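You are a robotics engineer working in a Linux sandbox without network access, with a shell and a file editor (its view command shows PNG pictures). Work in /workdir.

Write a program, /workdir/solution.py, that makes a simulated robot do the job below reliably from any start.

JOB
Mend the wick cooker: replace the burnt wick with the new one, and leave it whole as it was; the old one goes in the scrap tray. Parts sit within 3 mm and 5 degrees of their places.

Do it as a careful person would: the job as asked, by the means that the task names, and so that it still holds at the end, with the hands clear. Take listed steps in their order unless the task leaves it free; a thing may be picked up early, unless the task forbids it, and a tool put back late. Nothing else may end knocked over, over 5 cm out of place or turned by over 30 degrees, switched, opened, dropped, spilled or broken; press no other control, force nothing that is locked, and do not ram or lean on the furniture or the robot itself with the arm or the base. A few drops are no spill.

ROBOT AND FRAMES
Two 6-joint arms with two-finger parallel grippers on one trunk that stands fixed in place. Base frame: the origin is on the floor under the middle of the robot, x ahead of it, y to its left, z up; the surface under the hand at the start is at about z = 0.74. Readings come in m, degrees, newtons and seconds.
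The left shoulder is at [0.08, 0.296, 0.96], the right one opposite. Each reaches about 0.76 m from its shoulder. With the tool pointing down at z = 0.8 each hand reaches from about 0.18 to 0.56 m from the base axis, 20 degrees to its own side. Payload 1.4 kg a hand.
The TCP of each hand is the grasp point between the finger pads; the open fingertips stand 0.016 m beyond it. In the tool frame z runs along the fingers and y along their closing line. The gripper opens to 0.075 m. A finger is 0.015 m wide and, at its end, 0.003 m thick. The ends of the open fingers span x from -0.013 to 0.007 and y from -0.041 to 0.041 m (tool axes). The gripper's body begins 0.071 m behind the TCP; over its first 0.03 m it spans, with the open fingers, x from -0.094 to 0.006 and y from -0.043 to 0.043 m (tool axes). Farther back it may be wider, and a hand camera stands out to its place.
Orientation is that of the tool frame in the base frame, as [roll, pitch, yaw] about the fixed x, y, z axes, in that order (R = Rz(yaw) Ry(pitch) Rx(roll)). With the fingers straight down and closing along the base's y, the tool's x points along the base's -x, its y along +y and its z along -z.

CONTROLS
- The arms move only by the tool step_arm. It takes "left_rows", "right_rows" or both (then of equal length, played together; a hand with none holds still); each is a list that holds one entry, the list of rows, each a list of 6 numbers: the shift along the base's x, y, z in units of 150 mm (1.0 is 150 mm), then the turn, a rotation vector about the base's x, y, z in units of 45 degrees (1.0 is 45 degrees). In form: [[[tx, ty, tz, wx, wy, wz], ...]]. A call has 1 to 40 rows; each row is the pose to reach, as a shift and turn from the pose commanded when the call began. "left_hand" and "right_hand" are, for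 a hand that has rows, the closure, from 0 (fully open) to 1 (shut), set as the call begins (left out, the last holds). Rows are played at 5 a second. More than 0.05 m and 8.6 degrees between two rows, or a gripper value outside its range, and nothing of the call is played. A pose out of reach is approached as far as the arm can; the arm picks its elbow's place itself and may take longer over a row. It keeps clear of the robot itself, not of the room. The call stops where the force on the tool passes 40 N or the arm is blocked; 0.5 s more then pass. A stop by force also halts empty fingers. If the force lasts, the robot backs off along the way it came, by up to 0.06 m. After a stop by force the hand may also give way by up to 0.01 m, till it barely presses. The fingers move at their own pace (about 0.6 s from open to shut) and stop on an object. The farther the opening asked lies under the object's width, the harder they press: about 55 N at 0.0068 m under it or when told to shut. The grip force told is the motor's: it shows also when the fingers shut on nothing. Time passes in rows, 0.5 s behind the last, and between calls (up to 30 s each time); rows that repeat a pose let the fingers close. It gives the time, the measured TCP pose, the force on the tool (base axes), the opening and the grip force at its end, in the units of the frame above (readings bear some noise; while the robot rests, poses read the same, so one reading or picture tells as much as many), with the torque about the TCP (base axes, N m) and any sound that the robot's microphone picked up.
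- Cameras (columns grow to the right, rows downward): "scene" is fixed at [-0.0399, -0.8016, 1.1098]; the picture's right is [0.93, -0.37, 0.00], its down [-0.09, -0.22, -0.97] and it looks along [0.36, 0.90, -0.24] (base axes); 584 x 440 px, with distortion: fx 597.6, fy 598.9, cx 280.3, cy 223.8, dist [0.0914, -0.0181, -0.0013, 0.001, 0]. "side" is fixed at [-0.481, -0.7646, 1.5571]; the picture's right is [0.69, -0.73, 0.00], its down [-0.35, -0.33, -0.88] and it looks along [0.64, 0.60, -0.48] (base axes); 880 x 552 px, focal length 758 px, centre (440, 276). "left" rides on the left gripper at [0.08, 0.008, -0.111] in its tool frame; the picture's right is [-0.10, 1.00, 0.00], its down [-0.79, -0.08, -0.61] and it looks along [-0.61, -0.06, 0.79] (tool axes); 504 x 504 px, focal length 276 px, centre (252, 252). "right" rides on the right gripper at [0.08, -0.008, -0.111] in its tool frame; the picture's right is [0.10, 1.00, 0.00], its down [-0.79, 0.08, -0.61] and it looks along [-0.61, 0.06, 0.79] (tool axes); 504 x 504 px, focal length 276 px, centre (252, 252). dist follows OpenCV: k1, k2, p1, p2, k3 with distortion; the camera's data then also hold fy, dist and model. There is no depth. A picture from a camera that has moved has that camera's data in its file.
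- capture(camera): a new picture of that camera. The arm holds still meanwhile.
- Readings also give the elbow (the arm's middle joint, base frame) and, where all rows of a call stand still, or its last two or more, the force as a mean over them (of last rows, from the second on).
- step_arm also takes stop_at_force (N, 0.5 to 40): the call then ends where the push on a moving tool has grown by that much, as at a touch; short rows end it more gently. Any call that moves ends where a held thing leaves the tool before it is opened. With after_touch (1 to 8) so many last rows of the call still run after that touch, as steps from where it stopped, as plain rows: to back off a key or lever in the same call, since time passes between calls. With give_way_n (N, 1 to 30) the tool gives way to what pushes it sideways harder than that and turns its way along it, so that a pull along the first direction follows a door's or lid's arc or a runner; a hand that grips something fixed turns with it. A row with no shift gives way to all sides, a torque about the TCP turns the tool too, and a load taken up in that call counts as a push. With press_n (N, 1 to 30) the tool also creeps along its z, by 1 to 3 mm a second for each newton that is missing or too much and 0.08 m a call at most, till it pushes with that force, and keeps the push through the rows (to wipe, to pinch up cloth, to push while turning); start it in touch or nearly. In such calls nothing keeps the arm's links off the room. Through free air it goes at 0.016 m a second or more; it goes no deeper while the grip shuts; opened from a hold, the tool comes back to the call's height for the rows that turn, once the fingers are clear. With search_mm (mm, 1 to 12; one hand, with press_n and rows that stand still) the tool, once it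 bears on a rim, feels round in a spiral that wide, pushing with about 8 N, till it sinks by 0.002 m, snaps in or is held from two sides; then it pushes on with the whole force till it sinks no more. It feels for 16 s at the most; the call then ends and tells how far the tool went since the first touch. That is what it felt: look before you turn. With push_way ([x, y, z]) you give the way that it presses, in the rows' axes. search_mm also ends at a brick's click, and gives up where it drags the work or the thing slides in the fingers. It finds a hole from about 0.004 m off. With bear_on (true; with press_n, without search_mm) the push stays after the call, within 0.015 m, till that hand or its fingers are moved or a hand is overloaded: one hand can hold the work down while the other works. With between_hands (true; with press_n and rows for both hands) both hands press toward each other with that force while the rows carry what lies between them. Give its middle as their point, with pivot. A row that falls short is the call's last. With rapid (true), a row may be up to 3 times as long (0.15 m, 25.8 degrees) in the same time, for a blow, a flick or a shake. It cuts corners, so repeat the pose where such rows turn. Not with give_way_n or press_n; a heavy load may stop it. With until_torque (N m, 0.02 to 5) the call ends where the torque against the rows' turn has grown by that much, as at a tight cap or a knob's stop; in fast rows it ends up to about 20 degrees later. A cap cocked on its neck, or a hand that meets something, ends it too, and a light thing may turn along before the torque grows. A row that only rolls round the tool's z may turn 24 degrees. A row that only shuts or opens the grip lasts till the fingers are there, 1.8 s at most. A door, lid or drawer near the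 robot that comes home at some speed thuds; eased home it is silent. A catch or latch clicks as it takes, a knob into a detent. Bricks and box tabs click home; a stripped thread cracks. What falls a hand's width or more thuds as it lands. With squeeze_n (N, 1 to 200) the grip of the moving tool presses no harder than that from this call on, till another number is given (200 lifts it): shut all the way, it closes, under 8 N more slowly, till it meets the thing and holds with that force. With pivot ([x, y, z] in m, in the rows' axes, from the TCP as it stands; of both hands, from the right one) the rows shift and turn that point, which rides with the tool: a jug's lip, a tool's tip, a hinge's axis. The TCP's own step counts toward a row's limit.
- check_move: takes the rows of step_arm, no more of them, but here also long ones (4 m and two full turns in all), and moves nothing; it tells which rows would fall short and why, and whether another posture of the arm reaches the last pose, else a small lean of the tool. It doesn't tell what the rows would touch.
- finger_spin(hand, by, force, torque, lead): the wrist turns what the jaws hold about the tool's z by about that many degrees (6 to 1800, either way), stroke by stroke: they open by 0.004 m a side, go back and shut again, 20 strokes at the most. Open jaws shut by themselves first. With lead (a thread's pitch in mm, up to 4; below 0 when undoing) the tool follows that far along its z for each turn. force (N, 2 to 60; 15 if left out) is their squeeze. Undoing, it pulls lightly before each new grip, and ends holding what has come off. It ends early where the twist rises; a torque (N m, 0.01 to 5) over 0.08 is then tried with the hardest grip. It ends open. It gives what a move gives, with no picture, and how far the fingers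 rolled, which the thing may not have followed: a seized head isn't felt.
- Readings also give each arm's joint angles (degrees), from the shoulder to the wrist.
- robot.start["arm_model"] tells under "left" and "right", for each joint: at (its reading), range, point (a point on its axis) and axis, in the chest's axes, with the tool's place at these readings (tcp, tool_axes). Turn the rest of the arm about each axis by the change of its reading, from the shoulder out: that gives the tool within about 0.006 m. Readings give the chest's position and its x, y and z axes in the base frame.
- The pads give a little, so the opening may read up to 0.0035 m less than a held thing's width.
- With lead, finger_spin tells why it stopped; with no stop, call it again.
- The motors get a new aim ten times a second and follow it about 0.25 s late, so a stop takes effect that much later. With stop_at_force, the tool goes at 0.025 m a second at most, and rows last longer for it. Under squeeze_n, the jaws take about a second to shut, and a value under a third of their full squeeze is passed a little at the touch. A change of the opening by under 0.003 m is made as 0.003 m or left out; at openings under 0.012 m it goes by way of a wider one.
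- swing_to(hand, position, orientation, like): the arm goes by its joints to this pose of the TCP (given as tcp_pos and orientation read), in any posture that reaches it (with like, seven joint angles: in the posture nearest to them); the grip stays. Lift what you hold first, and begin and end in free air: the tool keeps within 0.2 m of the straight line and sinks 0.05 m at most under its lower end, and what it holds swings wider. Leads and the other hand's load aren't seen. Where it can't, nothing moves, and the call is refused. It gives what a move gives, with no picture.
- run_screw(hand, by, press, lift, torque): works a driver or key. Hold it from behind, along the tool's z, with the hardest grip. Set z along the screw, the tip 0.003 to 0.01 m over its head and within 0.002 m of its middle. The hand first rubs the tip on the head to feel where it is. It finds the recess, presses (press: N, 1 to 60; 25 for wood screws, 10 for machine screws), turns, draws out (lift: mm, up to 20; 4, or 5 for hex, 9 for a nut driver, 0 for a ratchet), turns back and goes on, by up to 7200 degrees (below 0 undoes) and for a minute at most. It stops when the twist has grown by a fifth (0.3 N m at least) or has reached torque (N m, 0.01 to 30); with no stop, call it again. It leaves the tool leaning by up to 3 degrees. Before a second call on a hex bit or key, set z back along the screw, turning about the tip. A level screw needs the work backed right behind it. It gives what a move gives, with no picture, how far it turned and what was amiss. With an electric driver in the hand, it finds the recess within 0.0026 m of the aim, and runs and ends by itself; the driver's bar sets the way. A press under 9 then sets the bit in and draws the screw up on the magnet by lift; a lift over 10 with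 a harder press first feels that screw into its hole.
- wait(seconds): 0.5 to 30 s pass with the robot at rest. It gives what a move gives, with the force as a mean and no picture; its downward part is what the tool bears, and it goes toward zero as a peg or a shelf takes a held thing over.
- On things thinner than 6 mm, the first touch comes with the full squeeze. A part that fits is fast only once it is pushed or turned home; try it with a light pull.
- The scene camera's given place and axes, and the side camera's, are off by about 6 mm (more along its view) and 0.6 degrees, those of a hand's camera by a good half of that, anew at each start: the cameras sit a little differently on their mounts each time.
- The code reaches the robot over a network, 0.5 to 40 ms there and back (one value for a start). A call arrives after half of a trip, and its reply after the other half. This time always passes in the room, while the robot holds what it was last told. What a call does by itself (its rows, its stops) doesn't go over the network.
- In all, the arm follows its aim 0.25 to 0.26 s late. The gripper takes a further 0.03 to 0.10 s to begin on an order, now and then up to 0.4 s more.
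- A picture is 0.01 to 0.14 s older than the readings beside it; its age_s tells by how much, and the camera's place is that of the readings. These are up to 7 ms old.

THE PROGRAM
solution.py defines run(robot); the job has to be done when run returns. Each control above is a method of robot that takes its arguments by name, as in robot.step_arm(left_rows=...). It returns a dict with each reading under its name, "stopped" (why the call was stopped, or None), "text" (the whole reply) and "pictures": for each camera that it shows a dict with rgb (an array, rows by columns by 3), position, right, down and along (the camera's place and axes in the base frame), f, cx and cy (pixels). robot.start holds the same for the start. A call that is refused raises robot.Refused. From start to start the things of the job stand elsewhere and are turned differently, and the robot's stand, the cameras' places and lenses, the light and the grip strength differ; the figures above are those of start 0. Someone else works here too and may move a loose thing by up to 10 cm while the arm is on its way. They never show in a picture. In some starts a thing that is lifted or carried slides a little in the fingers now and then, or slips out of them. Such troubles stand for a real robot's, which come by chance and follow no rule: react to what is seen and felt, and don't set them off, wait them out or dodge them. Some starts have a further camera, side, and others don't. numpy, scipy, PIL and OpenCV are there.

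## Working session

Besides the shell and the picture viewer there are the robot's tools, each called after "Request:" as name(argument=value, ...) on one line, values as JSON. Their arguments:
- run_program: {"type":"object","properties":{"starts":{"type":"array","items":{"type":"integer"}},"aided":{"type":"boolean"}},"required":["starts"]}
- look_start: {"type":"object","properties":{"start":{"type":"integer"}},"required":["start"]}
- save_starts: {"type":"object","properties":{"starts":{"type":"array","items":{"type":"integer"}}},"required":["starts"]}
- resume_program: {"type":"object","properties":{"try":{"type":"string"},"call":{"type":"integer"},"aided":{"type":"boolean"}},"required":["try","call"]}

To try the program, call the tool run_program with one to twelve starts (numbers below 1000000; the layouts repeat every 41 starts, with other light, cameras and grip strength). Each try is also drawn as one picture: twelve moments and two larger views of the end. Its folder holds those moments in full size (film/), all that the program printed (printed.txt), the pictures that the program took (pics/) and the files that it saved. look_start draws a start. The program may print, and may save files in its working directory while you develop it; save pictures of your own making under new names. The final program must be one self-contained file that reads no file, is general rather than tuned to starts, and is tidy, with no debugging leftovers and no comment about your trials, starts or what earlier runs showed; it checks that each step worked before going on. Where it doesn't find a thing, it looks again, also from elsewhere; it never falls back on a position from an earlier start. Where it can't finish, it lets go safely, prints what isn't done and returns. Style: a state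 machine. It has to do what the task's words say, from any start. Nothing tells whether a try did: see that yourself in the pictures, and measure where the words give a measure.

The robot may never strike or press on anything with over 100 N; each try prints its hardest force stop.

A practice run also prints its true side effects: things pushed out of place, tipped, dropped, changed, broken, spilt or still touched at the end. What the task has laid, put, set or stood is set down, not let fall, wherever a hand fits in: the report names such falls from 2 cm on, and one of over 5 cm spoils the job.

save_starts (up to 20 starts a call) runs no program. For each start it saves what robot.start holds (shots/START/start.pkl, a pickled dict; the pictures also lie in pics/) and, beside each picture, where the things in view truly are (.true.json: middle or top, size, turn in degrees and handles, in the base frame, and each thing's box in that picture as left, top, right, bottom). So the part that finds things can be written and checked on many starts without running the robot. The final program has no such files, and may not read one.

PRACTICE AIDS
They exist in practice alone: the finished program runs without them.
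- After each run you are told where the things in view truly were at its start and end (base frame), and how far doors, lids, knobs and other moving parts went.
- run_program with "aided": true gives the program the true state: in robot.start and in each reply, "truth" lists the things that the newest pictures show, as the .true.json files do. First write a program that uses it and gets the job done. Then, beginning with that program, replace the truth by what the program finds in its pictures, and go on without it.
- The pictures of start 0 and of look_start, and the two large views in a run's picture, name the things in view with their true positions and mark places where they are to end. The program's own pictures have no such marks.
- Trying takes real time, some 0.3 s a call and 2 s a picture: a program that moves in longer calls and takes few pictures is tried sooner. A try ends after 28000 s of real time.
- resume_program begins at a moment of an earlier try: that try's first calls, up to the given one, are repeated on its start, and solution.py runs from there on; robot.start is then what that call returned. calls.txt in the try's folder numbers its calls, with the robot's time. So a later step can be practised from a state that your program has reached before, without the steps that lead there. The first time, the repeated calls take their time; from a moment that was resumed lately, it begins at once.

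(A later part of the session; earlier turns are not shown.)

```bash
cd /workdir; ls; ls runs; wc -l src/*.py; cat runs/008_start8/log.txt | cut -c1-220 | head -250
```

```text
ba.py
baf.py
calib.py
dev.py
dims.json
ex_base.py
ex_dis.py
ex_id.py
kin.py
lib.py
mk.sh
mont.py
obs0.pkl
obs8.pkl
old
pics
runs
shots
solution.py
src
start0
t1.py
t2.py
t3.py
t4.py
t5.py
t6.py
tab.py
v
004_start0
005_start4
005_start8
006_start8
007_start8
008_start8
   27 src/00_head.py
  106 src/10_geom.py
  129 src/20_shape.py
  185 src/25_parts.py
  261 src/30_view.py
   51 src/40_chain.py
  168 src/45_arm.py
  159 src/50_scene.py
  186 src/60_plan.py
  240 src/70_skills.py
  110 src/80_job.py
 1622 total
[1 0s] LOOK 0 left [291.7 172.1 1028.7]
[1 0s]    mount 0.65 [4.1 -1.0 1.1 -0.2 0.2 -0.0]
[2 5s]   follow l 18  err [-0.3 -0.4 -0.5] jerr [-0.6 -3.3 4.4 -3.2 -0.8 1.1] run [-70.5 -10.1 9.5 -10.4 -1.0 -24.8]
[3 5s] LOOK 1 left [243.5 483.4 1029.5]
[3 5s]    mount 0.77 [3.9 -0.5 1.4 -0.1 0.2 0.1]
[4 7s]   grip l 0.01 -> 0.0104
[5 7s] LOOK 2 right [399.8 -302.4 883.1]
[5 7s]    mount 0.74 [-9.4 1.5 5.4 -0.3 0.1 -0.2]
[6 12s]   follow r 16  err [-1.6 3.3 -0.3] jerr [4.2 -3.7 4.0 3.8 3.0 2.6] run [-45.3 -29.6 1.4 17.1 -1.2 0.9]
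[7 12s] LOOK 3 right [242.3 -480.7 1029.7]
[7 12s]    mount 0.68 [-9.1 1.1 5.6 -0.4 -0.1 -0.3]
[8 14s]   grip r 0.01 -> 0.0102
[9 19s]   follow l 17  err [-1.0 -1.0 -1.5] jerr [-3.1 9.3 -5.6 8.6 -8.0 4.8] run [65.1 0.3 -0.4 0.3 0.1 -0.1]
[10 19s] LOOK 4 left [303.3 210.0 1028.5]
[10 19s]    fit cooker q0.64 at[385.3 145.8] 73.7 off [-0.1 0.2 0.0 2.3 -0.6 0.3]
[10 19s]    fit scrap tray q0.72 at[336.2 -128.3] 88.9 off [-0.3 0.2 0.1 2.3 -0.4 0.8]
[10 19s]    fit new wick q0.73 at[484.7 -66.3] -1.5 off [-0.3 0.2 0.0 2.3 -0.4 0.8]
[11 24s]   follow l 10  err [0.5 -0.7 0.1] jerr [0.1 2.2 -2.3 0.4 -0.1 -0.3] run [35.6 -1.1 0.5 -3.2 1.2 -1.3]
[12 24s] LOOK 5 left [209.6 86.2 1030.1]
[12 24s]    fit cooker q0.68 d[2.4 -0.1 0.0 -0.0 0.0 0.3] at[387.7 145.7] -46.0 off [-0.1 0.1 0.6 2.5 0.0 0.4]
[13 30s]   follow l 18  err [1.1 -0.9 2.5] jerr [1.7 -3.5 -2.3 -1.1 -2.1 -3.2] run [-70.2 -0.1 -0.3 -0.2 -0.4 0.4]
[14 30s] LOOK 6 left [312.2 366.3 1032.5]
[14 30s]    fit cooker q0.67 d[-2.3 0.9 -0.0 0.0 -0.0 0.7] at[385.4 146.6] -45.4 off [0.1 0.3 -0.2 2.4 -1.1 1.4]
[15 33s]   follow l 9  err [-2.0 -1.8 -4.4] jerr [1.3 7.0 3.3 5.7 1.8 -2.4] run [-30.4 0.2 1.0 0.2 1.3 -0.6]
[16 38s]   follow r 21  err [2.2 0.1 -2.0] jerr [-7.3 0.5 4.2 -7.3 -8.7 -7.1] run [84.6 0.4 -0.4 -0.4 -0.2 -0.2]
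[17 38s] LOOK 7 right [261.4 -132.9 1028.0]
[17 38s]    nofit []
[18 42s]   follow r 9  err [-0.1 -0.4 -2.3] jerr [-2.2 4.9 0.5 1.3 -2.7 -3.1] run [-34.3 -0.1 -0.4 0.7 0.9 0.7]
[19 42s] LOOK 8 right [318.9 -277.9 1027.7]
[19 42s]    nofit []
[19 42s]  plan pan support left cost 1.9 lean 20 swing 0 to table [500.0 385.0 740.0]
[19 42s] == pick left pan support 
[20 47s]   follow r 13  err [-0.0 -4.0 3.4] jerr [-4.1 -4.7 -2.9 -5.7 3.8 1.9] run [-49.8 -0.5 -0.0 -0.1 0.3 0.3]
[21 52s]   follow l 18  err [0.1 -0.2 -0.7] jerr [1.2 3.4 -3.2 3.0 2.0 -0.5] run [70.0 16.8 -4.7 -21.5 3.1 9.4]
[22 53s]   grip l 0.04 -> 0.0402
[23 53s] LOOK 9 left [403.6 141.2 966.7]
[23 53s]    fit cooker q0.72 d[1.2 0.0 0.0 -0.0 0.0 -0.2] at[386.6 146.6] -45.6 | pan support q0.78 d[-0.0 0.1 -0.2 -0.1 -0.2 0.1] loc[-0.0 0.1 139.8] tilt0.2 turn0.1 off [0.1 0.4 -0.2 2.5 -0.5 0.8]
[24 56s]   follow l 4  err [-1.8 -0.9 0.9] jerr [1.4 -0.7 -1.7 4.9 -2.6 -0.7] run [-0.3 0.1 5.8 -6.6 -1.0 0.2]
[24 56s]   settle 2.2->2.2 in 0
[25 56s] LOOK 10 left [403.2 140.8 941.2]
[25 56s]    fit cooker q0.70 d[0.8 0.3 0.0 -0.0 0.0 0.1] at[387.4 146.9] -45.5 | pan support q0.75 d[-0.1 -0.1 0.2 0.1 -0.1 -0.1] loc[-0.1 0.0 139.9] tilt0.2 turn-0.0 off [0.0 0.5 -0.2 2.4 -0.4 0.7]
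[26 58s]   follow l 4  err [-2.5 -0.4 -0.8] jerr [2.0 -0.9 2.5 2.1 -0.7 -0.6] run [-0.2 1.2 5.2 -6.7 0.2 0.1]
[28 60s]   settle 2.7->0.9 in 2
[29 60s] LOOK 11 left [406.1 141.9 913.2]
[29 60s]    fit cooker q0.70 d[-0.9 -0.9 0.0 0.0 -0.0 -0.1] at[386.5 146.0] -45.6 | pan support q0.71 d[0.1 -0.0 -0.2 0.0 0.1 -0.0] loc[-0.0 -0.0 139.7] tilt0.2 turn-0.0 off [0.0 0.5 -0.2 2.4 -0.5 0.7]
[30 63s]   grip l 0 -> 0.0064
[31 63s] LOOK 12 left [406.0 141.6 913.2]
[31 63s]    fit pan support q0.71 d[-0.1 0.9 -0.2 0.1 -0.0 0.1] z140.0 tilt0.2 off [0.0 0.5 -0.2 2.4 -0.5 0.7]
[32 65s]   follow l 6 contact err [-1.3 0.5 -8.9] jerr [-0.5 7.7 9.4 -8.9 -0.9 2.0] run [-0.0 -0.9 -3.5 4.4 -0.0 -0.0]
[33 67s]   follow l 3 contact err [-3.2 1.8 -7.5] jerr [-0.6 6.2 7.3 -0.2 -0.5 -0.5] run [-0.0 -0.6 -3.2 3.8 -0.0 -0.0]
[34 67s] LOOK 13 left [401.5 144.0 934.0]
[34 67s]    fit pan support q0.75 d[-0.0 0.0 0.0 0.4 -0.1 0.2] z161.6 tilt1.9 off [0.0 0.5 -0.2 2.4 -0.5 0.7]
[34 67s] == set_down left pan support  
[35 73s]   follow l 23  err [-8.5 -2.2 -9.9] jerr [-1.1 6.4 10.9 0.0 -5.1 -1.8] run [-35.6 27.8 -8.9 -21.0 -2.5 -8.5]
[36 73s] LOOK 14 left [511.1 386.5 783.3]
[36 73s]    fit pan support q0.74 d[0.0 -0.0 0.0 0.0 0.0 0.0] z10.7 tilt1.8 off [0.0 0.5 -0.2 2.4 -0.5 0.7]
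[37 75s]   follow l 2  err [0.7 0.6 1.6] jerr [0.0 -1.5 -1.0 0.7 1.8 0.8] run [0.1 0.2 -0.6 -1.4 0.6 0.2]
[38 77s]   follow l 5 contact err [-1.2 -0.1 3.4] jerr [0.4 -7.4 5.3 0.4 1.8 1.0] run [-0.0 2.0 0.9 -2.7 -0.2 -0.1]
[39 78s]   follow l 2 contact err [0.9 0.2 7.1] jerr [0.8 -9.6 0.3 5.1 2.4 0.7] run [-0.0 1.2 -0.4 -0.7 -0.2 -0.1]
[40 80s]   grip l 0.04 -> 0.0396
[41 82s]   follow l 7  err [6.9 1.7 3.7] jerr [-0.6 2.9 -11.7 -2.5 -0.5 0.2] run [-0.0 -5.5 -4.0 9.5 -0.0 -0.0]
[42 82s] LOOK 15 left [527.5 390.4 830.9]
[42 82s]    fit pan support q0.83 d[-1.0 -1.7 -0.0 0.0 -0.0 0.3] at[500.3 383.6] -18.7 off [0.0 0.1 0.0 2.7 -0.9 1.1]
[42 82s]  plan chimney left cost 2.5 lean 20 swing 0 to table [335.0 460.0 740.0]
[42 82s] == pick left chimney 
[43 87s]   follow l 15  err [2.6 0.1 4.6] jerr [-3.8 -1.8 -7.2 2.5 -4.0 1.3] run [34.9 -29.7 15.4 17.1 -7.2 -21.0]
[44 88s]   grip l 0.04 -> 0.0396
[45 88s] LOOK 16 left [387.2 148.5 954.7]
[45 88s]    fit cooker q0.82 d[-2.0 0.7 0.0 -0.0 0.0 0.1] at[384.5 146.7] -45.5 | chimney q0.79 d[-0.0 -0.2 0.1 -0.1 0.2 -0.0] loc[-0.0 -0.2 55.1] tilt0.2 turn-0.0 off [0.0 0.1 0.2 2.5 -0.3 0.9]
[46 91s]   follow l 5  err [-0.6 1.4 -0.3] jerr [-1.5 -0.9 1.7 0.7 0.5 0.6] run [0.4 1.0 6.0 -6.0 -0.3 0.1]
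[46 91s]   settle 1.6->1.6 in 0
[47 91s] LOOK 17 left [382.2 150.3 922.2]
[47 91s]    fit cooker q0.83 d[-0.8 -1.1 0.0 0.0 0.0 -0.2] at[383.7 145.6] -45.6 | chimney q0.79 d[0.2 0.0 0.1 0.0 -0.1 0.1] loc[0.2 -0.1 55.2] tilt0.1 turn0.1 off [0.0 0.1 0.2 2.5 -0.3 0.9]
[48 93s]   follow l 4  err [-0.2 2.0 0.2] jerr [-2.4 -0.5 -0.1 2.8 0.5 -0.9] run [0.4 1.6 4.6 -6.4 -0.0 0.1]
[50 95s]   settle 2.0->0.4 in 2
[51 95s] LOOK 18 left [382.0 148.1 894.9]
[51 95s]    fit cooker q0.83 d[0.2 0.2 0.0 0.0 0.0 0.1] at[383.9 145.7] -45.6 | chimney q0.77 d[0.1 0.1 0.0 0.0 0.0 -0.0] loc[0.2 -0.1 55.2] tilt0.1 turn0.0 off [0.0 0.2 0.2 2.5 -0.3 0.9]
[52 98s]   grip l 0 -> 0.0148
[53 98s] LOOK 19 left [382.3 148.5 894.8]
[53 98s]    fit chimney q0.79 d[0.1 0.5 0.0 0.0 -0.0 -0.1] z55.3 tilt0.2 off [0.0 0.2 0.2 2.5 -0.3 0.9]
[54 100s]   follow l 6 contact err [-3.2 2.0 -3.9] jerr [-0.9 0.3 7.7 -0.7 -0.2 -0.5] run [0.0 -1.2 -3.2 4.4 0.0 0.0]
[55 103s]   follow l 9 contact err [-1.2 0.7 -2.8] jerr [-0.1 4.6 -0.2 3.5 0.1 -0.7] run [0.0 -1.8 -9.8 11.6 0.0 0.0]
[56 103s] LOOK 20 left [377.9 151.2 960.0]
[56 103s]    fit chimney q0.78 d[0.1 0.1 0.0 -0.2 0.1 -0.1] z120.3 tilt1.7 off [0.0 0.2 0.2 2.5 -0.3 0.9]
[56 103s] == set_down left chimney  
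[57 109s]   follow l 24  err [-4.6 -2.7 -3.2] jerr [2.5 1.1 5.3 4.2 4.6 -0.4] run [-54.4 -3.4 28.2 -27.8 7.0 19.6]
[58 109s] LOOK 21 left [327.4 455.6 856.4]
[58 109s]    fit chimney q0.78 d[0.0 -0.3 -0.0 0.2 0.0 0.1] z16.7 tilt1.1 off [0.0 0.2 0.2 2.5 -0.3 0.9]
[59 111s]   follow l 2  err [0.5 -0.7 0.6] jerr [1.8 -0.1 -1.5 2.1 0.6 0.9] run [-0.1 0.8 0.5 -2.4 -0.2 0.2]
[60 113s]   follow l 5 contact err [0.2 -0.1 4.8] jerr [0.3 -5.9 -6.1 12.3 -0.2 0.3] run [-0.2 2.1 2.0 -4.1 -0.1 -0.1]
[61 115s]   follow l 3 contact err [0.4 -0.2 8.5] jerr [0.6 -11.0 -10.0 21.1 -0.0 0.4] run [-0.0 1.1 1.0 -2.2 0.0 -0.0]
[62 116s]   grip l 0.04 -> 0.0398
[63 119s]   follow l 7  err [4.8 1.6 4.5] jerr [1.5 -5.4 -1.9 -7.8 0.1 1.8] run [-0.0 -5.8 -7.5 13.3 -0.0 -0.0]
[64 119s] LOOK 22 left [341.1 461.2 900.3]
[64 119s]    fit chimney q0.68 d[-2.0 -6.9 0.0 0.0 0.0 0.5] at[338.6 455.5] 30.1 off [-0.0 0.2 0.1 2.5 -1.2 1.5]
[64 119s]  plan burnt wick left cost 0.7 lean 20 swing 0 to scrap tray [336.2 -128.3 744.1]
[64 119s] == pick left burnt wick 
[65 124s]   follow l 20  err [0.8 2.2 -0.8] jerr [-6.4 2.3 -1.3 1.8 -7.2 -5.5] run [54.2 9.6 -10.6 4.9 -6.4 -20.6]
[66 126s]   grip l 0.075 -> 0.0748
[67 126s] LOOK 23 left [382.8 150.3 895.0]
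[67 126s]    fit cooker q0.83 d[0.8 0.4 0.0 -0.0 0.0 0.7] at[384.8 146.1] -44.9 | burnt wick q0.73 d[-0.2 -0.5 -0.2 -0.1 -0.4 0.1] loc[-0.2 -0.5 54.8] tilt0.4 turn0.1 off [0.0 0.2 0.1 2.4 -0.2 1.5]
[68 128s]   follow l 4  err [0.7 1.2 1.4] jerr [-1.8 -3.2 1.2 -0.7 0.4 -2.3] run [0.4 1.7 4.5 -6.7 -0.4 1.2]
[68 128s]   settle 2.0->2.0 in 0
[69 128s] LOOK 24 left [382.9 149.7 869.8]
[69 128s]    fit cooker q0.81 d[-0.6 -1.0 -0.0 -0.0 0.0 -0.2] at[384.2 145.1] -45.0 | burnt wick q0.69 d[-0.4 0.1 -0.2 0.1 0.5 -0.0] loc[-0.5 -0.3 54.6] tilt0.1 turn0.1 off [0.0 0.2 0.1 2.4 -0.2 1.4]
[70 130s]   follow l 4  err [1.8 0.6 2.5] jerr [-2.1 -3.6 -0.8 -0.2 -0.5 -1.5] run [0.5 3.5 2.8 -5.7 0.2 0.4]
[71 131s]   settle 3.1->1.0 in 1
[72 131s] LOOK 25 left [381.9 148.5 840.4]
[72 131s]    fit cooker q0.78 d[-0.8 0.0 -0.0 -0.0 -0.0 -0.0] at[383.4 145.2] -45.1 | burnt wick q0.61 d[-0.0 0.0 -0.0 0.1 0.1 -0.0] loc[-0.6 -0.3 54.6] tilt0.3 turn0.1 off [0.0 0.1 0.2 2.4 -0.1 1.5]
[73 134s]   grip l 0 -> 0.0552
[74 134s] LOOK 26 left [381.4 148.5 840.6]
[74 134s]    fit burnt wick q0.54 d[-0.9 1.1 -0.1 2.1 0.4 5.7] z55.0 tilt0.6 off [0.0 0.1 0.2 2.4 -0.1 1.5]
[75 137s]   follow l 6 contact err [-0.4 0.8 -1.2] jerr [-1.3 1.4 1.0 -0.2 -0.9 -0.8] run [0.0 -2.1 -2.3 4.4 0.0 0.0]
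[76 140s]   follow l 8 contact err [0.5 0.7 -1.1] jerr [-1.7 3.7 -2.3 1.8 -1.1 -1.1] run [0.0 -3.8 -6.8 10.6 0.0 0.0]
[77 140s] LOOK 27 left [381.4 150.0 905.6]
[77 140s]    fit burnt wick q0.63 d[0.1 -0.0 -0.1 0.0 0.1 -0.0] z120.0 tilt1.2 off [0.0 0.1 0.2 2.4 -0.1 1.5]
[77 140s] == set_down left burnt wick scrap tray 
[78 147s]   follow l 26  err [0.5 0.7 1.3] jerr [0.7 -3.5 3.5 -1.8 4.8 0.1] run [33.4 35.6 -38.9 1.0 9.4 25.5]
[79 147s] LOOK 28 left [333.9 -124.3 840.9]
[79 147s]    fit scrap tray q0.61 d[1.4 -3.8 0.0 -0.0 0.0 1.2] at[337.6 -132.1] 90.1 | burnt wick q0.59 d[-0.1 0.1 0.1 -0.0 -0.1 0.1] z50.0 tilt1.0 off [-0.0 0.7 0.3 2.4 0.3 1.4]
[80 149s]   follow l 2  err [0.8 0.7 2.8] jerr [-0.9 -1.2 -4.3 6.2 0.1 -3.1] run [0.1 0.9 -2.5 1.3 -0.5 1.4]
[81 152s]   follow l 7  err [0.2 0.1 0.9] jerr [0.0 -0.8 -0.7 1.3 0.6 -1.2] run [0.1 2.8 4.5 -7.3 -0.0 0.3]
[82 154s]   follow l 5 contact err [1.0 -1.2 3.3] jerr [0.3 -1.8 -4.2 3.4 1.2 -1.2] run [-0.0 1.5 1.3 -2.8 -0.1 0.1]
[83 155s]   follow l 2 contact err [0.9 -1.4 7.1] jerr [0.5 -5.5 -6.4 8.8 1.2 -1.1] run [-0.0 0.6 0.7 -1.0 -0.1 0.1]
[84 157s]   grip l 0.075 -> 0.075
[85 160s]   follow l 7  err [-0.7 2.0 -7.5] jerr [-0.6 6.9 3.6 -2.9 -0.6 -1.1] run [-0.0 -4.0 -5.6 9.6 -0.0 -0.0]
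[86 160s] LOOK 29 left [334.8 -128.2 836.1]
[86 160s]    fit scrap tray q0.60 d[-0.9 -0.3 0.0 -0.0 -0.0 -0.0] at[336.7 -132.4] 90.0 | burnt wick q0.77 d[0.3 -1.3 -0.3 -0.1 0.2 0.0] loc[-1.1 -2.4 3.7] tilt0.2 turn-146.3 off [-0.0 0.7 0.3 2.4 0.2 1.3]
[86 160s]  plan new wick left cost 1.2 lean 25 swing -20 to cooker [383.5 145.3 795.0]
[86 160s] == pick left new wick 
[87 164s]   follow l 15  err [1.7 2.7 0.1] jerr [-4.0 2.0 -4.7 5.2 -2.5 -0.6] run [-16.8 8.3 -15.5 1.9 -2.7 -7.0]
[88 166s]   grip l 0.075 -> 0.075
[89 166s] LOOK 30 left [483.7 -61.2 840.5]
[89 166s]    fit new wick q0.77 d[0.8 -3.5 -0.0 -0.0 -0.0 -1.8] at[485.5 -69.7] -3.3 off [-0.1 0.4 0.3 2.5 0.2 1.5]
[90 168s]   follow l 4  err [4.3 -2.9 9.6] jerr [-0.5 -10.2 2.0 -8.7 0.8 1.2] run [0.6 2.4 2.4 -4.7 -0.5 -1.5]
[91 169s]   follow l 2  err [0.8 -0.1 0.4] jerr [-0.3 3.0 -6.8 4.4 1.1 1.5] run [0.0 1.0 -0.2 0.9 -0.1 -0.1]
[91 169s]   settle 10.9->0.9 in 1
[92 169s] LOOK 31 left [483.5 -67.3 813.5]
[92 169s]    fit new wick q0.69 d[-0.3 -0.3 -0.0 -0.0 -0.0 -3.5] at[485.2 -70.1] -6.8 off [-0.1 0.3 0.4 2.5 0.2 1.4]
[96 173s]   settle 5.2->2.3 in 4
[97 173s] LOOK 32 left [481.1 -67.3 811.3]
[97 173s]    fit new wick q0.68 d[0.5 0.9 0.0 0.0 -0.0 0.1] at[485.7 -69.2] -6.7 off [-0.1 0.4 0.4 2.5 0.2 1.5]
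[98 176s]   follow l 4  err [-1.3 -1.4 -1.4] jerr [1.2 2.4 -1.7 0.4 -2.2 1.5] run [-0.1 1.7 2.8 -4.8 0.2 -0.1]
[108 186s]   settle 2.4->1.0 in 10
[109 186s] LOOK 33 left [482.5 -66.9 784.4]
[109 186s]    fit new wick q0.75 d[-0.3 -0.2 -0.0 -0.0 0.0 0.0] at[485.5 -69.4] -6.7 off [-0.1 0.4 0.4 2.5 0.2 1.4]
[110 189s]   grip l 0 -> 0.0552
[111 189s] LOOK 34 left [482.3 -66.3 783.9]
[111 189s]    fit new wick q0.67 d[0.2 0.0 -0.1 -0.0 0.0 0.0] z-0.1 tilt0.0 off [-0.1 0.4 0.4 2.5 0.2 1.4]
[112 191s]   follow l 6  err [-3.2 1.6 -10.2] jerr [1.0 12.8 -4.3 4.9 0.3 0.1] run [0.0 -1.4 -1.9 3.3 0.0 0.0]
[113 193s]   follow l 2  err [-1.6 1.2 -5.0] jerr [-0.1 5.5 -0.7 2.0 -1.1 -0.3] run [0.0 -0.7 -1.0 1.7 0.0 0.0]
[114 193s] LOOK 35 left [477.4 -63.5 798.7]
[114 193s]    fit new wick q0.79 d[-0.0 0.0 0.0 -0.0 -0.1 0.0] z14.6 tilt2.0 off [-0.1 0.4 0.4 2.5 0.2 1.4]
[114 193s] == seat left new wick 
[114 193s] !!TROUBLE the left hand has no clear way
[114 193s] == recover
[115 195s]   grip l 0 -> 0.0552
[116 195s] LOOK 36 left [477.3 -63.4 798.6]
[116 195s]    fit new wick q0.79 d[0.0 0.0 -0.0 -0.0 0.0 0.0] z14.5 tilt2.0 off [-0.1 0.4 0.4 2.5 0.2 1.4]
[117 198s]   follow l 7 contact err [-4.5 4.0 -16.0] jerr [0.0 14.6 4.4 1.8 0.3 -0.6] run [0.0 -1.8 -5.8 7.5 0.0 0.0]
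[117 198s]  plan new wick left cost 1.1 lean 25 swing -20 to cooker [383.5 145.3 795.0]
[117 198s] == seat left new wick 
[117 198s] !!TROUBLE the left hand has no clear way
[117 198s] == recover
[118 199s]   grip l 0 -> 0.0552
[119 199s] LOOK 37 left [472.5 -59.1 822.0]
[119 199s]    fit new wick q0.77 d[0.0 -0.0 -0.0 -0.0 0.0 -0.0] z37.8 tilt4.2 off [-0.1 0.4 0.4 2.5 0.2 1.4]
[120 202s]   follow l 7 contact err [-0.9 1.2 -2.4] jerr [-0.3 -0.2 5.1 -1.3 0.2 -0.2] run [0.0 -0.2 -8.7 8.9 0.0 0.0]
[120 202s]  plan new wick left cost 1.1 lean 25 swing -20 to cooker [383.5 145.3 795.0]
[120 202s] == seat left new wick 
[120 202s] !!TROUBLE the left hand has no clear way
[120 202s] == recover
[121 204s]   grip l 0 -> 0.0552
[122 204s] LOOK 38 left [471.6 -58.0 859.7]
[122 204s]    fit new wick q0.82 d[-0.1 -0.0 0.1 -0.0 -0.1 -0.0] z75.5 tilt4.5 off [-0.1 0.4 0.4 2.5 0.2 1.4]
[122 204s]  plan new wick left cost 1.1 lean 25 swing -20 to cooker [383.5 145.3 795.0]
[122 204s] == seat left new wick 
[122 204s] !!TROUBLE the left hand has no clear way
[122 204s] == recover
[123 206s]   grip l 0 -> 0.0552
[124 206s] LOOK 39 left [471.7 -58.1 859.7]
[124 206s]    fit new wick q0.82 d[-0.0 0.0 0.0 -0.0 -0.0 0.0] z75.5 tilt4.5 off [-0.1 0.4 0.4 2.5 0.2 1.4]
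[124 206s]  plan new wick left cost 1.2 lean 25 swing -20 to cooker [383.5 145.3 795.0]
[124 206s] == seat left new wick 
[124 206s] !!TROUBLE the left hand has no clear way
[124 206s] == recover
[125 208s]   grip l 0 -> 0.0552
[126 208s] LOOK 40 left [471.7 -58.1 859.7]
[126 208s]    fit new wick q0.82 d[0.0 -0.0 -0.0 -0.0 -0.0 0.0] z75.5 tilt4.5 off [-0.1 0.4 0.4 2.5 0.2 1.4]
[126 208s]  plan new wick left cost 1.1 lean 25 swing -20 to cooker [383.5 145.3 795.0]
[126 208s] == seat left new wick 
[126 208s] !!TROUBLE the left hand has no clear way
[126 208s] == recover
[127 210s]   grip l 0 -> 0.0552
[128 210s] LOOK 41 left [471.7 -58.3 859.8]
[128 210s]    fit new wick q0.82 d[0.0 0.0 -0.0 0.0 0.0 -0.0] z75.5 tilt4.5 off [-0.1 0.4 0.4 2.5 0.2 1.4]
[128 210s]  plan new wick left cost 1.1 lean 25 swing -20 to cooker [383.5 145.3 795.0]
[128 210s] == seat left new wick 
[128 210s] !!TROUBLE the left hand has no clear way
[128 210s] == recover
[129 212s]   grip l 0 -> 0.0552
[130 212s] LOOK 42 left [471.7 -58.3 859.8]
[130 212s]    fit new wick q0.82 d[-0.0 0.0 0.0 0.0 -0.0 -0.0] z75.5 tilt4.5 off [-0.1 0.4 0.4 2.5 0.2 1.4]
[130 212s]  plan new wick left cost 1.1 lean 25 swing -20 to cooker [383.5 145.3 795.0]
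[130 212s] == seat left new wick 
[130 212s] !!TROUBLE the left hand has no clear way
[130 212s] == recover
[131 214s]   grip l 0 -> 0.0552
[132 214s] LOOK 43 left [471.7 -58.4 859.8]
[132 214s]    fit new wick q0.82 d[0.0 0.0 0.0 -0.0 0.0 -0.0] z75.6 tilt4.5 off [-0.1 0.4 0.4 2.5 0.2 1.4]
```

```bash
cd /workdir; cat src/00_head.py src/10_geom.py src/20_shape.py src/25_parts.py
```

```text
import collections
import contextlib
import functools
import itertools

import cv2
import numpy as np
from scipy.linalg import block_diag
from scipy.ndimage import maximum_filter1d
from scipy.spatial import ConvexHull
from scipy.spatial.transform import Rotation

TABLE = 0.74            # height of the table top
OPEN = 0.075            # widest opening of a gripper

# The cooker, measured from the middle of its foot; its control knob points along -y.
DECK = 0.055
COLLAR_TOP = 0.069
TUBE_TOP = 0.099
LEG_TOP = 0.140
PIN_TOP = 0.152
LEG_CIRCLE = 0.0791
LEG_ANGLES = (90, 210, 330)
BAR_ANGLES = (30, 150, 270)
TRAY_SIZE = np.array([0.150, 0.120, 0.028])
TRAY_FLOOR = 0.004

# ---------------------------------------------------------------- geometry

UP = np.array([0.0, 0.0, 1.0])


def rot(vector):
    return cv2.Rodrigues(np.asarray(vector, float))[0]


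def rotvec(matrix):
    return Rotation.from_matrix(matrix[:3, :3]).as_rotvec()


def rot_z(degrees):
    return rot(UP * np.radians(degrees))


def unit(v):
    return v / np.maximum(np.linalg.norm(v, axis=-1, keepdims=True), 1e-12)


def squared(matrix):
    """The rotation nearest to the matrix."""
    u, _, vt = np.linalg.svd(np.asarray(matrix, float))
    return u @ vt


def pose(position=(0, 0, 0), rotation=None):
    T = np.eye(4)
    T[:3, 3] = position
    if rotation is not None:
        T[:3, :3] = rotation
    return T


def inverse(T):
    return pose(-T[:3, :3].T @ T[:3, 3], T[:3, :3].T)


def apply(T, points):
    return np.asarray(points, float) @ T[:3, :3].T + T[:3, 3]


def shifted(T, shift):
    return pose(T[:3, 3] + shift, T[:3, :3])


def nudged(T, step):
    """T shifted by step[:3] and turned about its own origin by step[3:], in the outer axes."""
    return pose(T[:3, 3] + step[:3], rot(step[3:]) @ T[:3, :3])


def difference(A, B):
    """The step that nudges B onto A."""
    return np.r_[A[:3, 3] - B[:3, 3], rotvec(A[:3, :3] @ B[:3, :3].T)]


def wrap(angle, period=360.0):
    return (angle + period / 2) % period - period / 2


def bearing(v):
    return float(np.degrees(np.arctan2(v[1], v[0])))


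def angle_between(a, b):
    return float(np.degrees(np.arctan2(np.linalg.norm(np.cross(a, b)), a @ b)))


def swing(a, b):
    """The shortest rotation that takes direction a to direction b."""
    return rot(unit(np.cross(a, b)) * np.radians(angle_between(a, b)))


def polar(radius, degrees, z=0.0):
    a = np.radians(degrees)
    return np.array([radius * np.cos(a), radius * np.sin(a), z])



def ring_points(radius, z, count=24):
    return np.array([polar(radius, 360 * k / count, z) for k in range(count)])


def box_corners(low, high):
    return np.array(list(itertools.product(*zip(low, high))), float)


def tool_rotation(heading, lean):
    """Fingers closing level, pointing down but leant forward by lean degrees toward the heading."""
    return rot_z(heading) @ rot([0, -np.radians(lean), 0]) @ np.diag([-1.0, 1.0, -1.0])


def heading_of(tool):
    return bearing(tool[:3, 1]) - 90


def tilt_of(T):
    return angle_between(T[:3, 2], UP)


def turn_of(T):
    """How far a pose that is about upright is turned about the vertical."""
    return bearing([T[0, 0] + T[1, 1], T[1, 0] - T[0, 1]])


# ---------------------------------------------------------------- shapes

class Shape:
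    """A rigid thing as its creases, its round walls (for outlines) and the solids that hide things."""

    SPACING = 0.003
    COARSE = 0.015
    SKIN = 0.0003

    def __init__(self):
        self.points, self.tangents = np.zeros((0, 3)), np.zeros((0, 3))
        self.walls, self.tubes, self.hulls = [], [], []
        self.cloud = np.zeros((0, 3))

    def crease(self, points, tangents):
        self.points = np.vstack([self.points, points])
        self.tangents = np.vstack([self.tangents, np.broadcast_to(tangents, points.shape)])

    def line(self, a, b):
        a, b = np.asarray(a, float), np.asarray(b, float)
        n = max(1, round(np.linalg.norm(b - a) / self.SPACING))
        self.crease(a + np.outer((np.arange(n) + 0.5) / n, b - a), unit(b - a))

    def circle(self, radius, z, frame=np.eye(4), sweep=2 * np.pi):
        n = max(8, round(sweep * radius / self.SPACING))
        a = sweep * (np.arange(n) + 0.5) / n
        self.crease(apply(frame, np.c_[radius * np.cos(a), radius * np.sin(a), np.full(n, z)]),
                    np.c_[-np.sin(a), np.cos(a), np.zeros(n)] @ frame[:3, :3].T)

    def wall(self, r0, z0, r1, z1, frame=np.eye(4), bore=0.0):
        """A cylinder or cone about the frame's z, solid down to the bore."""
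        self.walls.append((frame, r0, z0, r1, z1, max(1, round((z1 - z0) / self.SPACING * 1.5))))
        self.tubes.append((inverse(frame), bore, min(r0, r1), z0, z1))
        for share in np.linspace(0, 1, 2 + int((z1 - z0) / self.COARSE)):
            radius = r0 + share * (r1 - r0)
            ring = ring_points(radius, z0 + share * (z1 - z0), 4 + int(6 * radius / self.COARSE))
            self.cloud = np.vstack([self.cloud, apply(frame, ring)])

    def tube(self, bore, radius, z0, z1, frame=np.eye(4)):
        self.wall(radius, z0, radius, z1, frame, bore)
        for r in (bore, radius):
            if r > 0:
                self.circle(r, z0, frame)
                self.circle(r, z1, frame)

    def hull(self, corners):
        solid = ConvexHull(corners)
        self.hulls.append(np.unique(solid.equations.round(7), axis=0))
        for i, j in {pair for face in solid.simplices for pair in itertools.combinations(sorted(face), 2)}:
            a, b = solid.points[[i, j]]
            self.cloud = np.vstack([self.cloud, np.linspace(a, b, 2 + int(np.linalg.norm(b - a) / self.COARSE))])

    def box(self, low, high, frame=np.eye(4)):
        corners = apply(frame, box_corners(low, high))
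        for i, j in itertools.combinations(range(8), 2):
            if i ^ j in (1, 2, 4):
                self.line(corners[i], corners[j])
        self.hull(corners)

    def edges(self, eye):
        """Points and tangents of all creases and of the outlines seen from the eye (own frame)."""
        points, tangents = [self.points], [self.tangents]
        for frame, r0, z0, r1, z1, n in self.walls:
            e = apply(inverse(frame), eye)
            cosine = (r0 + (e[2] - z0) * (r1 - r0) / (z1 - z0)) / max(np.hypot(e[0], e[1]), 1e-6)
            if abs(cosine) >= 1:
                continue
            along = (np.arange(n) + 0.5) / n
            for side in (-1, 1):
                angle = bearing(e) + side * np.degrees(np.arccos(cosine))
                a, b = apply(frame, [polar(r0, angle, z0), polar(r1, angle, z1)])
                points.append(a + np.outer(along, b - a))
                tangents.append(np.tile(unit(b - a), (n, 1)))
        return np.vstack(points), np.vstack(tangents)

    def hides(self, eye, points):
        """Which of the points this shape hides from the eye (all in its own frame)."""
        hidden = np.zeros(len(points), bool)
        skin = self.SKIN
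        with np.errstate(divide="ignore", invalid="ignore"):
            for frame, bore, radius, z0, z1 in self.tubes:
                e = apply(frame, eye)
                d = apply(frame, points) - e
                ta, tb = (z0 + skin - e[2]) / d[:, 2], (z1 - skin - e[2]) / d[:, 2]
                enter, leave = np.maximum(np.minimum(ta, tb), 0), np.minimum(np.maximum(ta, tb), 1)
                a = d[:, 0] ** 2 + d[:, 1] ** 2
                middle = -(d[:, :2] @ e[:2]) / a
                miss = e[:2] @ e[:2] - middle ** 2 * a
                half = np.sqrt(((radius - skin) ** 2 - miss) / a)
                enter, leave = np.maximum(enter, middle - half), np.minimum(leave, middle + half)
                hit = enter < leave
                if bore > 0:
                    half = np.sqrt(((bore + skin) ** 2 - miss) / a)
                    hit &= ~((enter > middle - half) & (leave < middle + half))
                hidden |= hit
            for planes in self.hulls:
                outside = planes[:, :3] @ eye + planes[:, 3] + skin
                rate = (points - eye) @ planes[:, :3].T
                t = -outside / rate
                enter = np.where(rate < 0, t, 0).max(axis=1, initial=0)
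                leave = np.where(rate >= 0, t, 1).min(axis=1, initial=1)
                hidden |= enter < leave
        return hidden


    def distance(self, points):
        """A lower bound of how far the nearest of the points (own frame) is from the solids."""
        nearest = np.inf
        for frame, bore, radius, z0, z1 in self.tubes:
            p = apply(frame, points)
            r = np.hypot(p[:, 0], p[:, 1])
            radial = np.maximum(r - radius, bore - r if bore > 0 else -1.0)
            axial = np.maximum(z0 - p[:, 2], p[:, 2] - z1)
            outside = np.hypot(np.maximum(radial, 0), np.maximum(axial, 0))
            nearest = min(nearest, (outside + np.minimum(np.maximum(radial, axial), 0)).min())
        for planes in self.hulls:
            nearest = min(nearest, (points @ planes[:, :3].T + planes[:, 3]).max(axis=1).min())
        return nearest


def gap(shape, place, other, other_place, enough=0.04):
    """The room between two placed shapes, measured up to enough."""
    room = enough
    between = inverse(other_place) @ place
    for points, solid in ((apply(between, shape.cloud), other), (apply(inverse(between), other.cloud), shape)):
        near = ((points > solid.cloud.min(axis=0) - enough) & (points < solid.cloud.max(axis=0) + enough)).all(axis=1)
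        if near.any():
            room = min(room, solid.distance(points[near]))
    return room
def cooker_shape():
    shape = Shape()
    shape.wall(0.095, 0.0044, 0.095, 0.0482)
    shape.wall(0.095, 0.0482, 0.089, DECK)
    shape.wall(0.0225, DECK, 0.0225, 0.0958)
    shape.wall(0.0225, 0.0958, 0.0185, TUBE_TOP)
    for radius, z in ((0.095, 0.0044), (0.095, 0.026), (0.095, 0.0482), (0.089, DECK),
                      (0.0225, DECK), (0.0225, 0.0958), (0.0185, TUBE_TOP)):
        shape.circle(radius, z)
    shape.tube(0.0416, 0.046, DECK, COLLAR_TOP)
    for angle in LEG_ANGLES:
        leg = pose(polar(LEG_CIRCLE, angle))
        shape.tube(0, 0.0063, DECK, LEG_TOP, leg)
        shape.wall(0.0038, LEG_TOP, 0.0038, 0.1497, leg)
        shape.wall(0.0038, 0.1497, 0.0019, PIN_TOP, leg)
        shape.circle(0.0019, PIN_TOP, leg)
    shape.tube(0, 0.0119, DECK, 0.064, pose(polar(0.0682, 31)))
    spindle = pose([0, 0, 0.0623], rot([np.pi / 2, 0, 0]))
    shape.wall(0.0012, 0.046, 0.0012, 0.104, spindle)
    shape.tube(0, 0.0128, 0.104, 0.110, spindle)
    return shape


def support_shape():
    shape = Shape()
    shape.tube(0.068, 0.090, 0, 0.0058)
    for angle in BAR_ANGLES:
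        bar = pose(rotation=rot_z(angle))
        shape.box([0, -0.0032, 0.0183], [0.0889, 0.0032, 0.0333], bar)
        shape.box([0.0681, -0.0032, 0.0058], [0.0889, 0.0032, 0.0193], bar)
    for angle in LEG_ANGLES:
        shape.circle(0.0043, 0.0063, pose(polar(LEG_CIRCLE, angle)))
    return shape


def chimney_shape():
    shape = Shape()
    shape.tube(0.0353, 0.0391, 0, 0.0795)
    shape.tube(0, 0.0181, 0.079, 0.0795)
    shape.tube(0, 0.0076, 0.0795, 0.099)
    for angle in (0, 120, 240):
        shape.box([0.0171, -0.003, 0.079], [0.0363, 0.003, 0.0795], pose(rotation=rot_z(angle)))
    return shape


def wick_shape():
    shape = Shape()
    shape.tube(0.0231, 0.028, 0, 0.050)
    shape.circle(0.028, 0.0281)
    return shape


def tray_shape():
    shape = Shape()
    corner, wall, height = 0.014, 0.004, TRAY_SIZE[2]
    for quarter in range(4):
        side = pose(rotation=rot_z(90 * quarter))
        x, y = np.roll(TRAY_SIZE[:2], quarter) / 2
        for inset, z in ((wall, 0.001), (0, height), (wall, height)):
            shape.line(*apply(side, [[x - inset, corner - y, z], [x - inset, y - corner, z]]))
            shape.circle(corner - inset, z, side @ pose([x - corner, y - corner, 0]), np.pi / 2)
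        shape.hull(apply(side, box_corners([x - wall, corner / 2 - y, 0], [x, y - corner / 2, height])))
    shape.hull(box_corners([*(wall - TRAY_SIZE[:2] / 2), 0], [*(TRAY_SIZE[:2] / 2 - wall), TRAY_FLOOR]))
    return shape


def finger_edges(opening, side, frame):
    """The finger edges that a hand's own camera sees, put into the given frame."""
    corners = 0.001 * np.array([
        [6.52, 2.08, 15.94], [6.37, 7.21, -11.63], [6.62, 22.1, -47.73], [5.56, -0.54, 14.48], [-5.39, 0.07, 15.96],
        [-17.28, 0.03, 2.25], [-56.04, 2.37, -42.27], [9.4, 2.71, -62.97], [7.17, 22.44, -61.43]])
    shape = Shape()
    shape.SPACING = 0.0015
    for sign in (-1, 1):
        finger = apply(frame, (corners + [0, opening / 2, 0]) * [1, sign, 1])
        heel = [(7, 8)] if (sign < 0) == (side == "left") else []
        for i, j in [(0, 1), (1, 2), (3, 4), (4, 5), (5, 6), (3, 7), (0, 3)] + heel:
            shape.line(finger[i], finger[j])
    return shape


@functools.lru_cache(None)
def hand_shape(opening, margin=0.0):
    """The fingers and the gripper's body, in the tool frame."""
    shape = Shape()
    outline = [(6.5, 16, 2.5), (-5.5, 16, 2.5), (7, -48, 22.5), (9, -63, 23), (-56, -42, 12), (-76, -63, 23)]
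    finger = 0.001 * np.array([[x, y, z] for x, z, thickness in outline for y in (0, thickness)])
    finger += margin * np.sign(finger - [0, 0.001, 0])
    for sign in (-1, 1):
        shape.hull((finger + [0, opening / 2, 0]) * [1, sign, 1])
    half = max(0.048, opening / 2 + 0.024) + margin
    shape.hull(box_corners([-0.094, -half, -0.105], [0.010, half, -0.062 + margin]))
    shape.wall(0.042, -0.23, 0.042, -0.105, pose([-0.042, 0, 0]))
    return shape


def camera_shape():
    """The hand camera and its stalk, in the tool frame."""
    shape = Shape()
    shape.hull(np.vstack([box_corners([0.068, -0.026, -0.135], [0.103, 0.026, -0.098]),
                          box_corners([-0.01, -0.01, -0.18], [0, 0.01, -0.15])]))
    return shape


def trunk_shape():
    """The shelf on which the arms stand."""
    shape = Shape()
    shape.hull(box_corners([-0.05, -0.42, 0.84], [0.15, 0.42, 0.895]))
    return shape


def is_green(rgb, _):
    return (rgb[..., 1] > 1.25 * rgb[..., 0] + 4) & (rgb[..., 1] > rgb[..., 2])


def is_red(rgb, _):
    return rgb[..., 0] > 1.5 * np.maximum(rgb[..., 1], rgb[..., 2]) + 10


def is_pale(rgb, white):
    return rgb.min(axis=-1) > 0.45 * white


def is_dark(rgb, white):
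    return rgb.mean(axis=-1) < 0.55 * white


def is_brass(rgb, _):
    return rgb[..., 0] > 1.45 * rgb[..., 2] + 4


class Thing:
    """A thing and where it is believed to be: on the table, on another thing or in a hand."""

    def __init__(self, name, shape, colour=None, marks=None):
        self.name, self.shape = name, shape
        self.colour, self.marks = colour, marks
        self.parent, self.local = None, None
        self.last_seen = None

    @property
    def radius(self):
        return np.linalg.norm(self.shape.points[:, :2], axis=1).max()

    @property
    def known(self):
        return self.local is not None and (not isinstance(self.parent, Thing) or self.parent.known)

    @property
    def place(self):
        return self.local if self.parent is None else self.parent.place @ self.local

    def relative(self, place):
        local = place if self.parent is None else inverse(self.parent.place) @ place
        return pose(local[:3, 3], squared(local[:3, :3]))

    def put(self, place, parent=None):
        self.parent = parent
        self.local = self.relative(place)

    def lineage(self):
        """The thing itself and all that carries it."""
        if isinstance(self.parent, Thing):
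            return [self, *self.parent.lineage()]
        return [self] if self.parent is None else [self, self.parent]


class Part(Thing):
    """A part of the cooker that comes off.

    pad: the height at which it is pinched; width: what it measures there; opening and force: of the fingers.
    seat, entry, clear: the height of its foot over the cooker's when it sits, first engages and is drawn free.
    period: the turn after which it looks the same, 0 if it is round."""

    def __init__(self, name, shape, colour, marks, pad, width, opening, force, seat, entry, clear, period):
        super().__init__(name, shape, colour, marks)
        self.pad, self.width, self.opening, self.force = pad, width, opening, force
        self.seat, self.entry, self.clear, self.period = seat, entry, clear, period
        self.turn = 0.0             # how it was turned on the cooker
        self.moved, self.stages = False, 0

    def grasp(self, heading, lean, along=0.0):
        """The tool's pose in the part's frame."""
        return pose(polar(along, heading, self.pad), tool_rotation(heading, lean)) @ pose([0, 0, -0.009])
```

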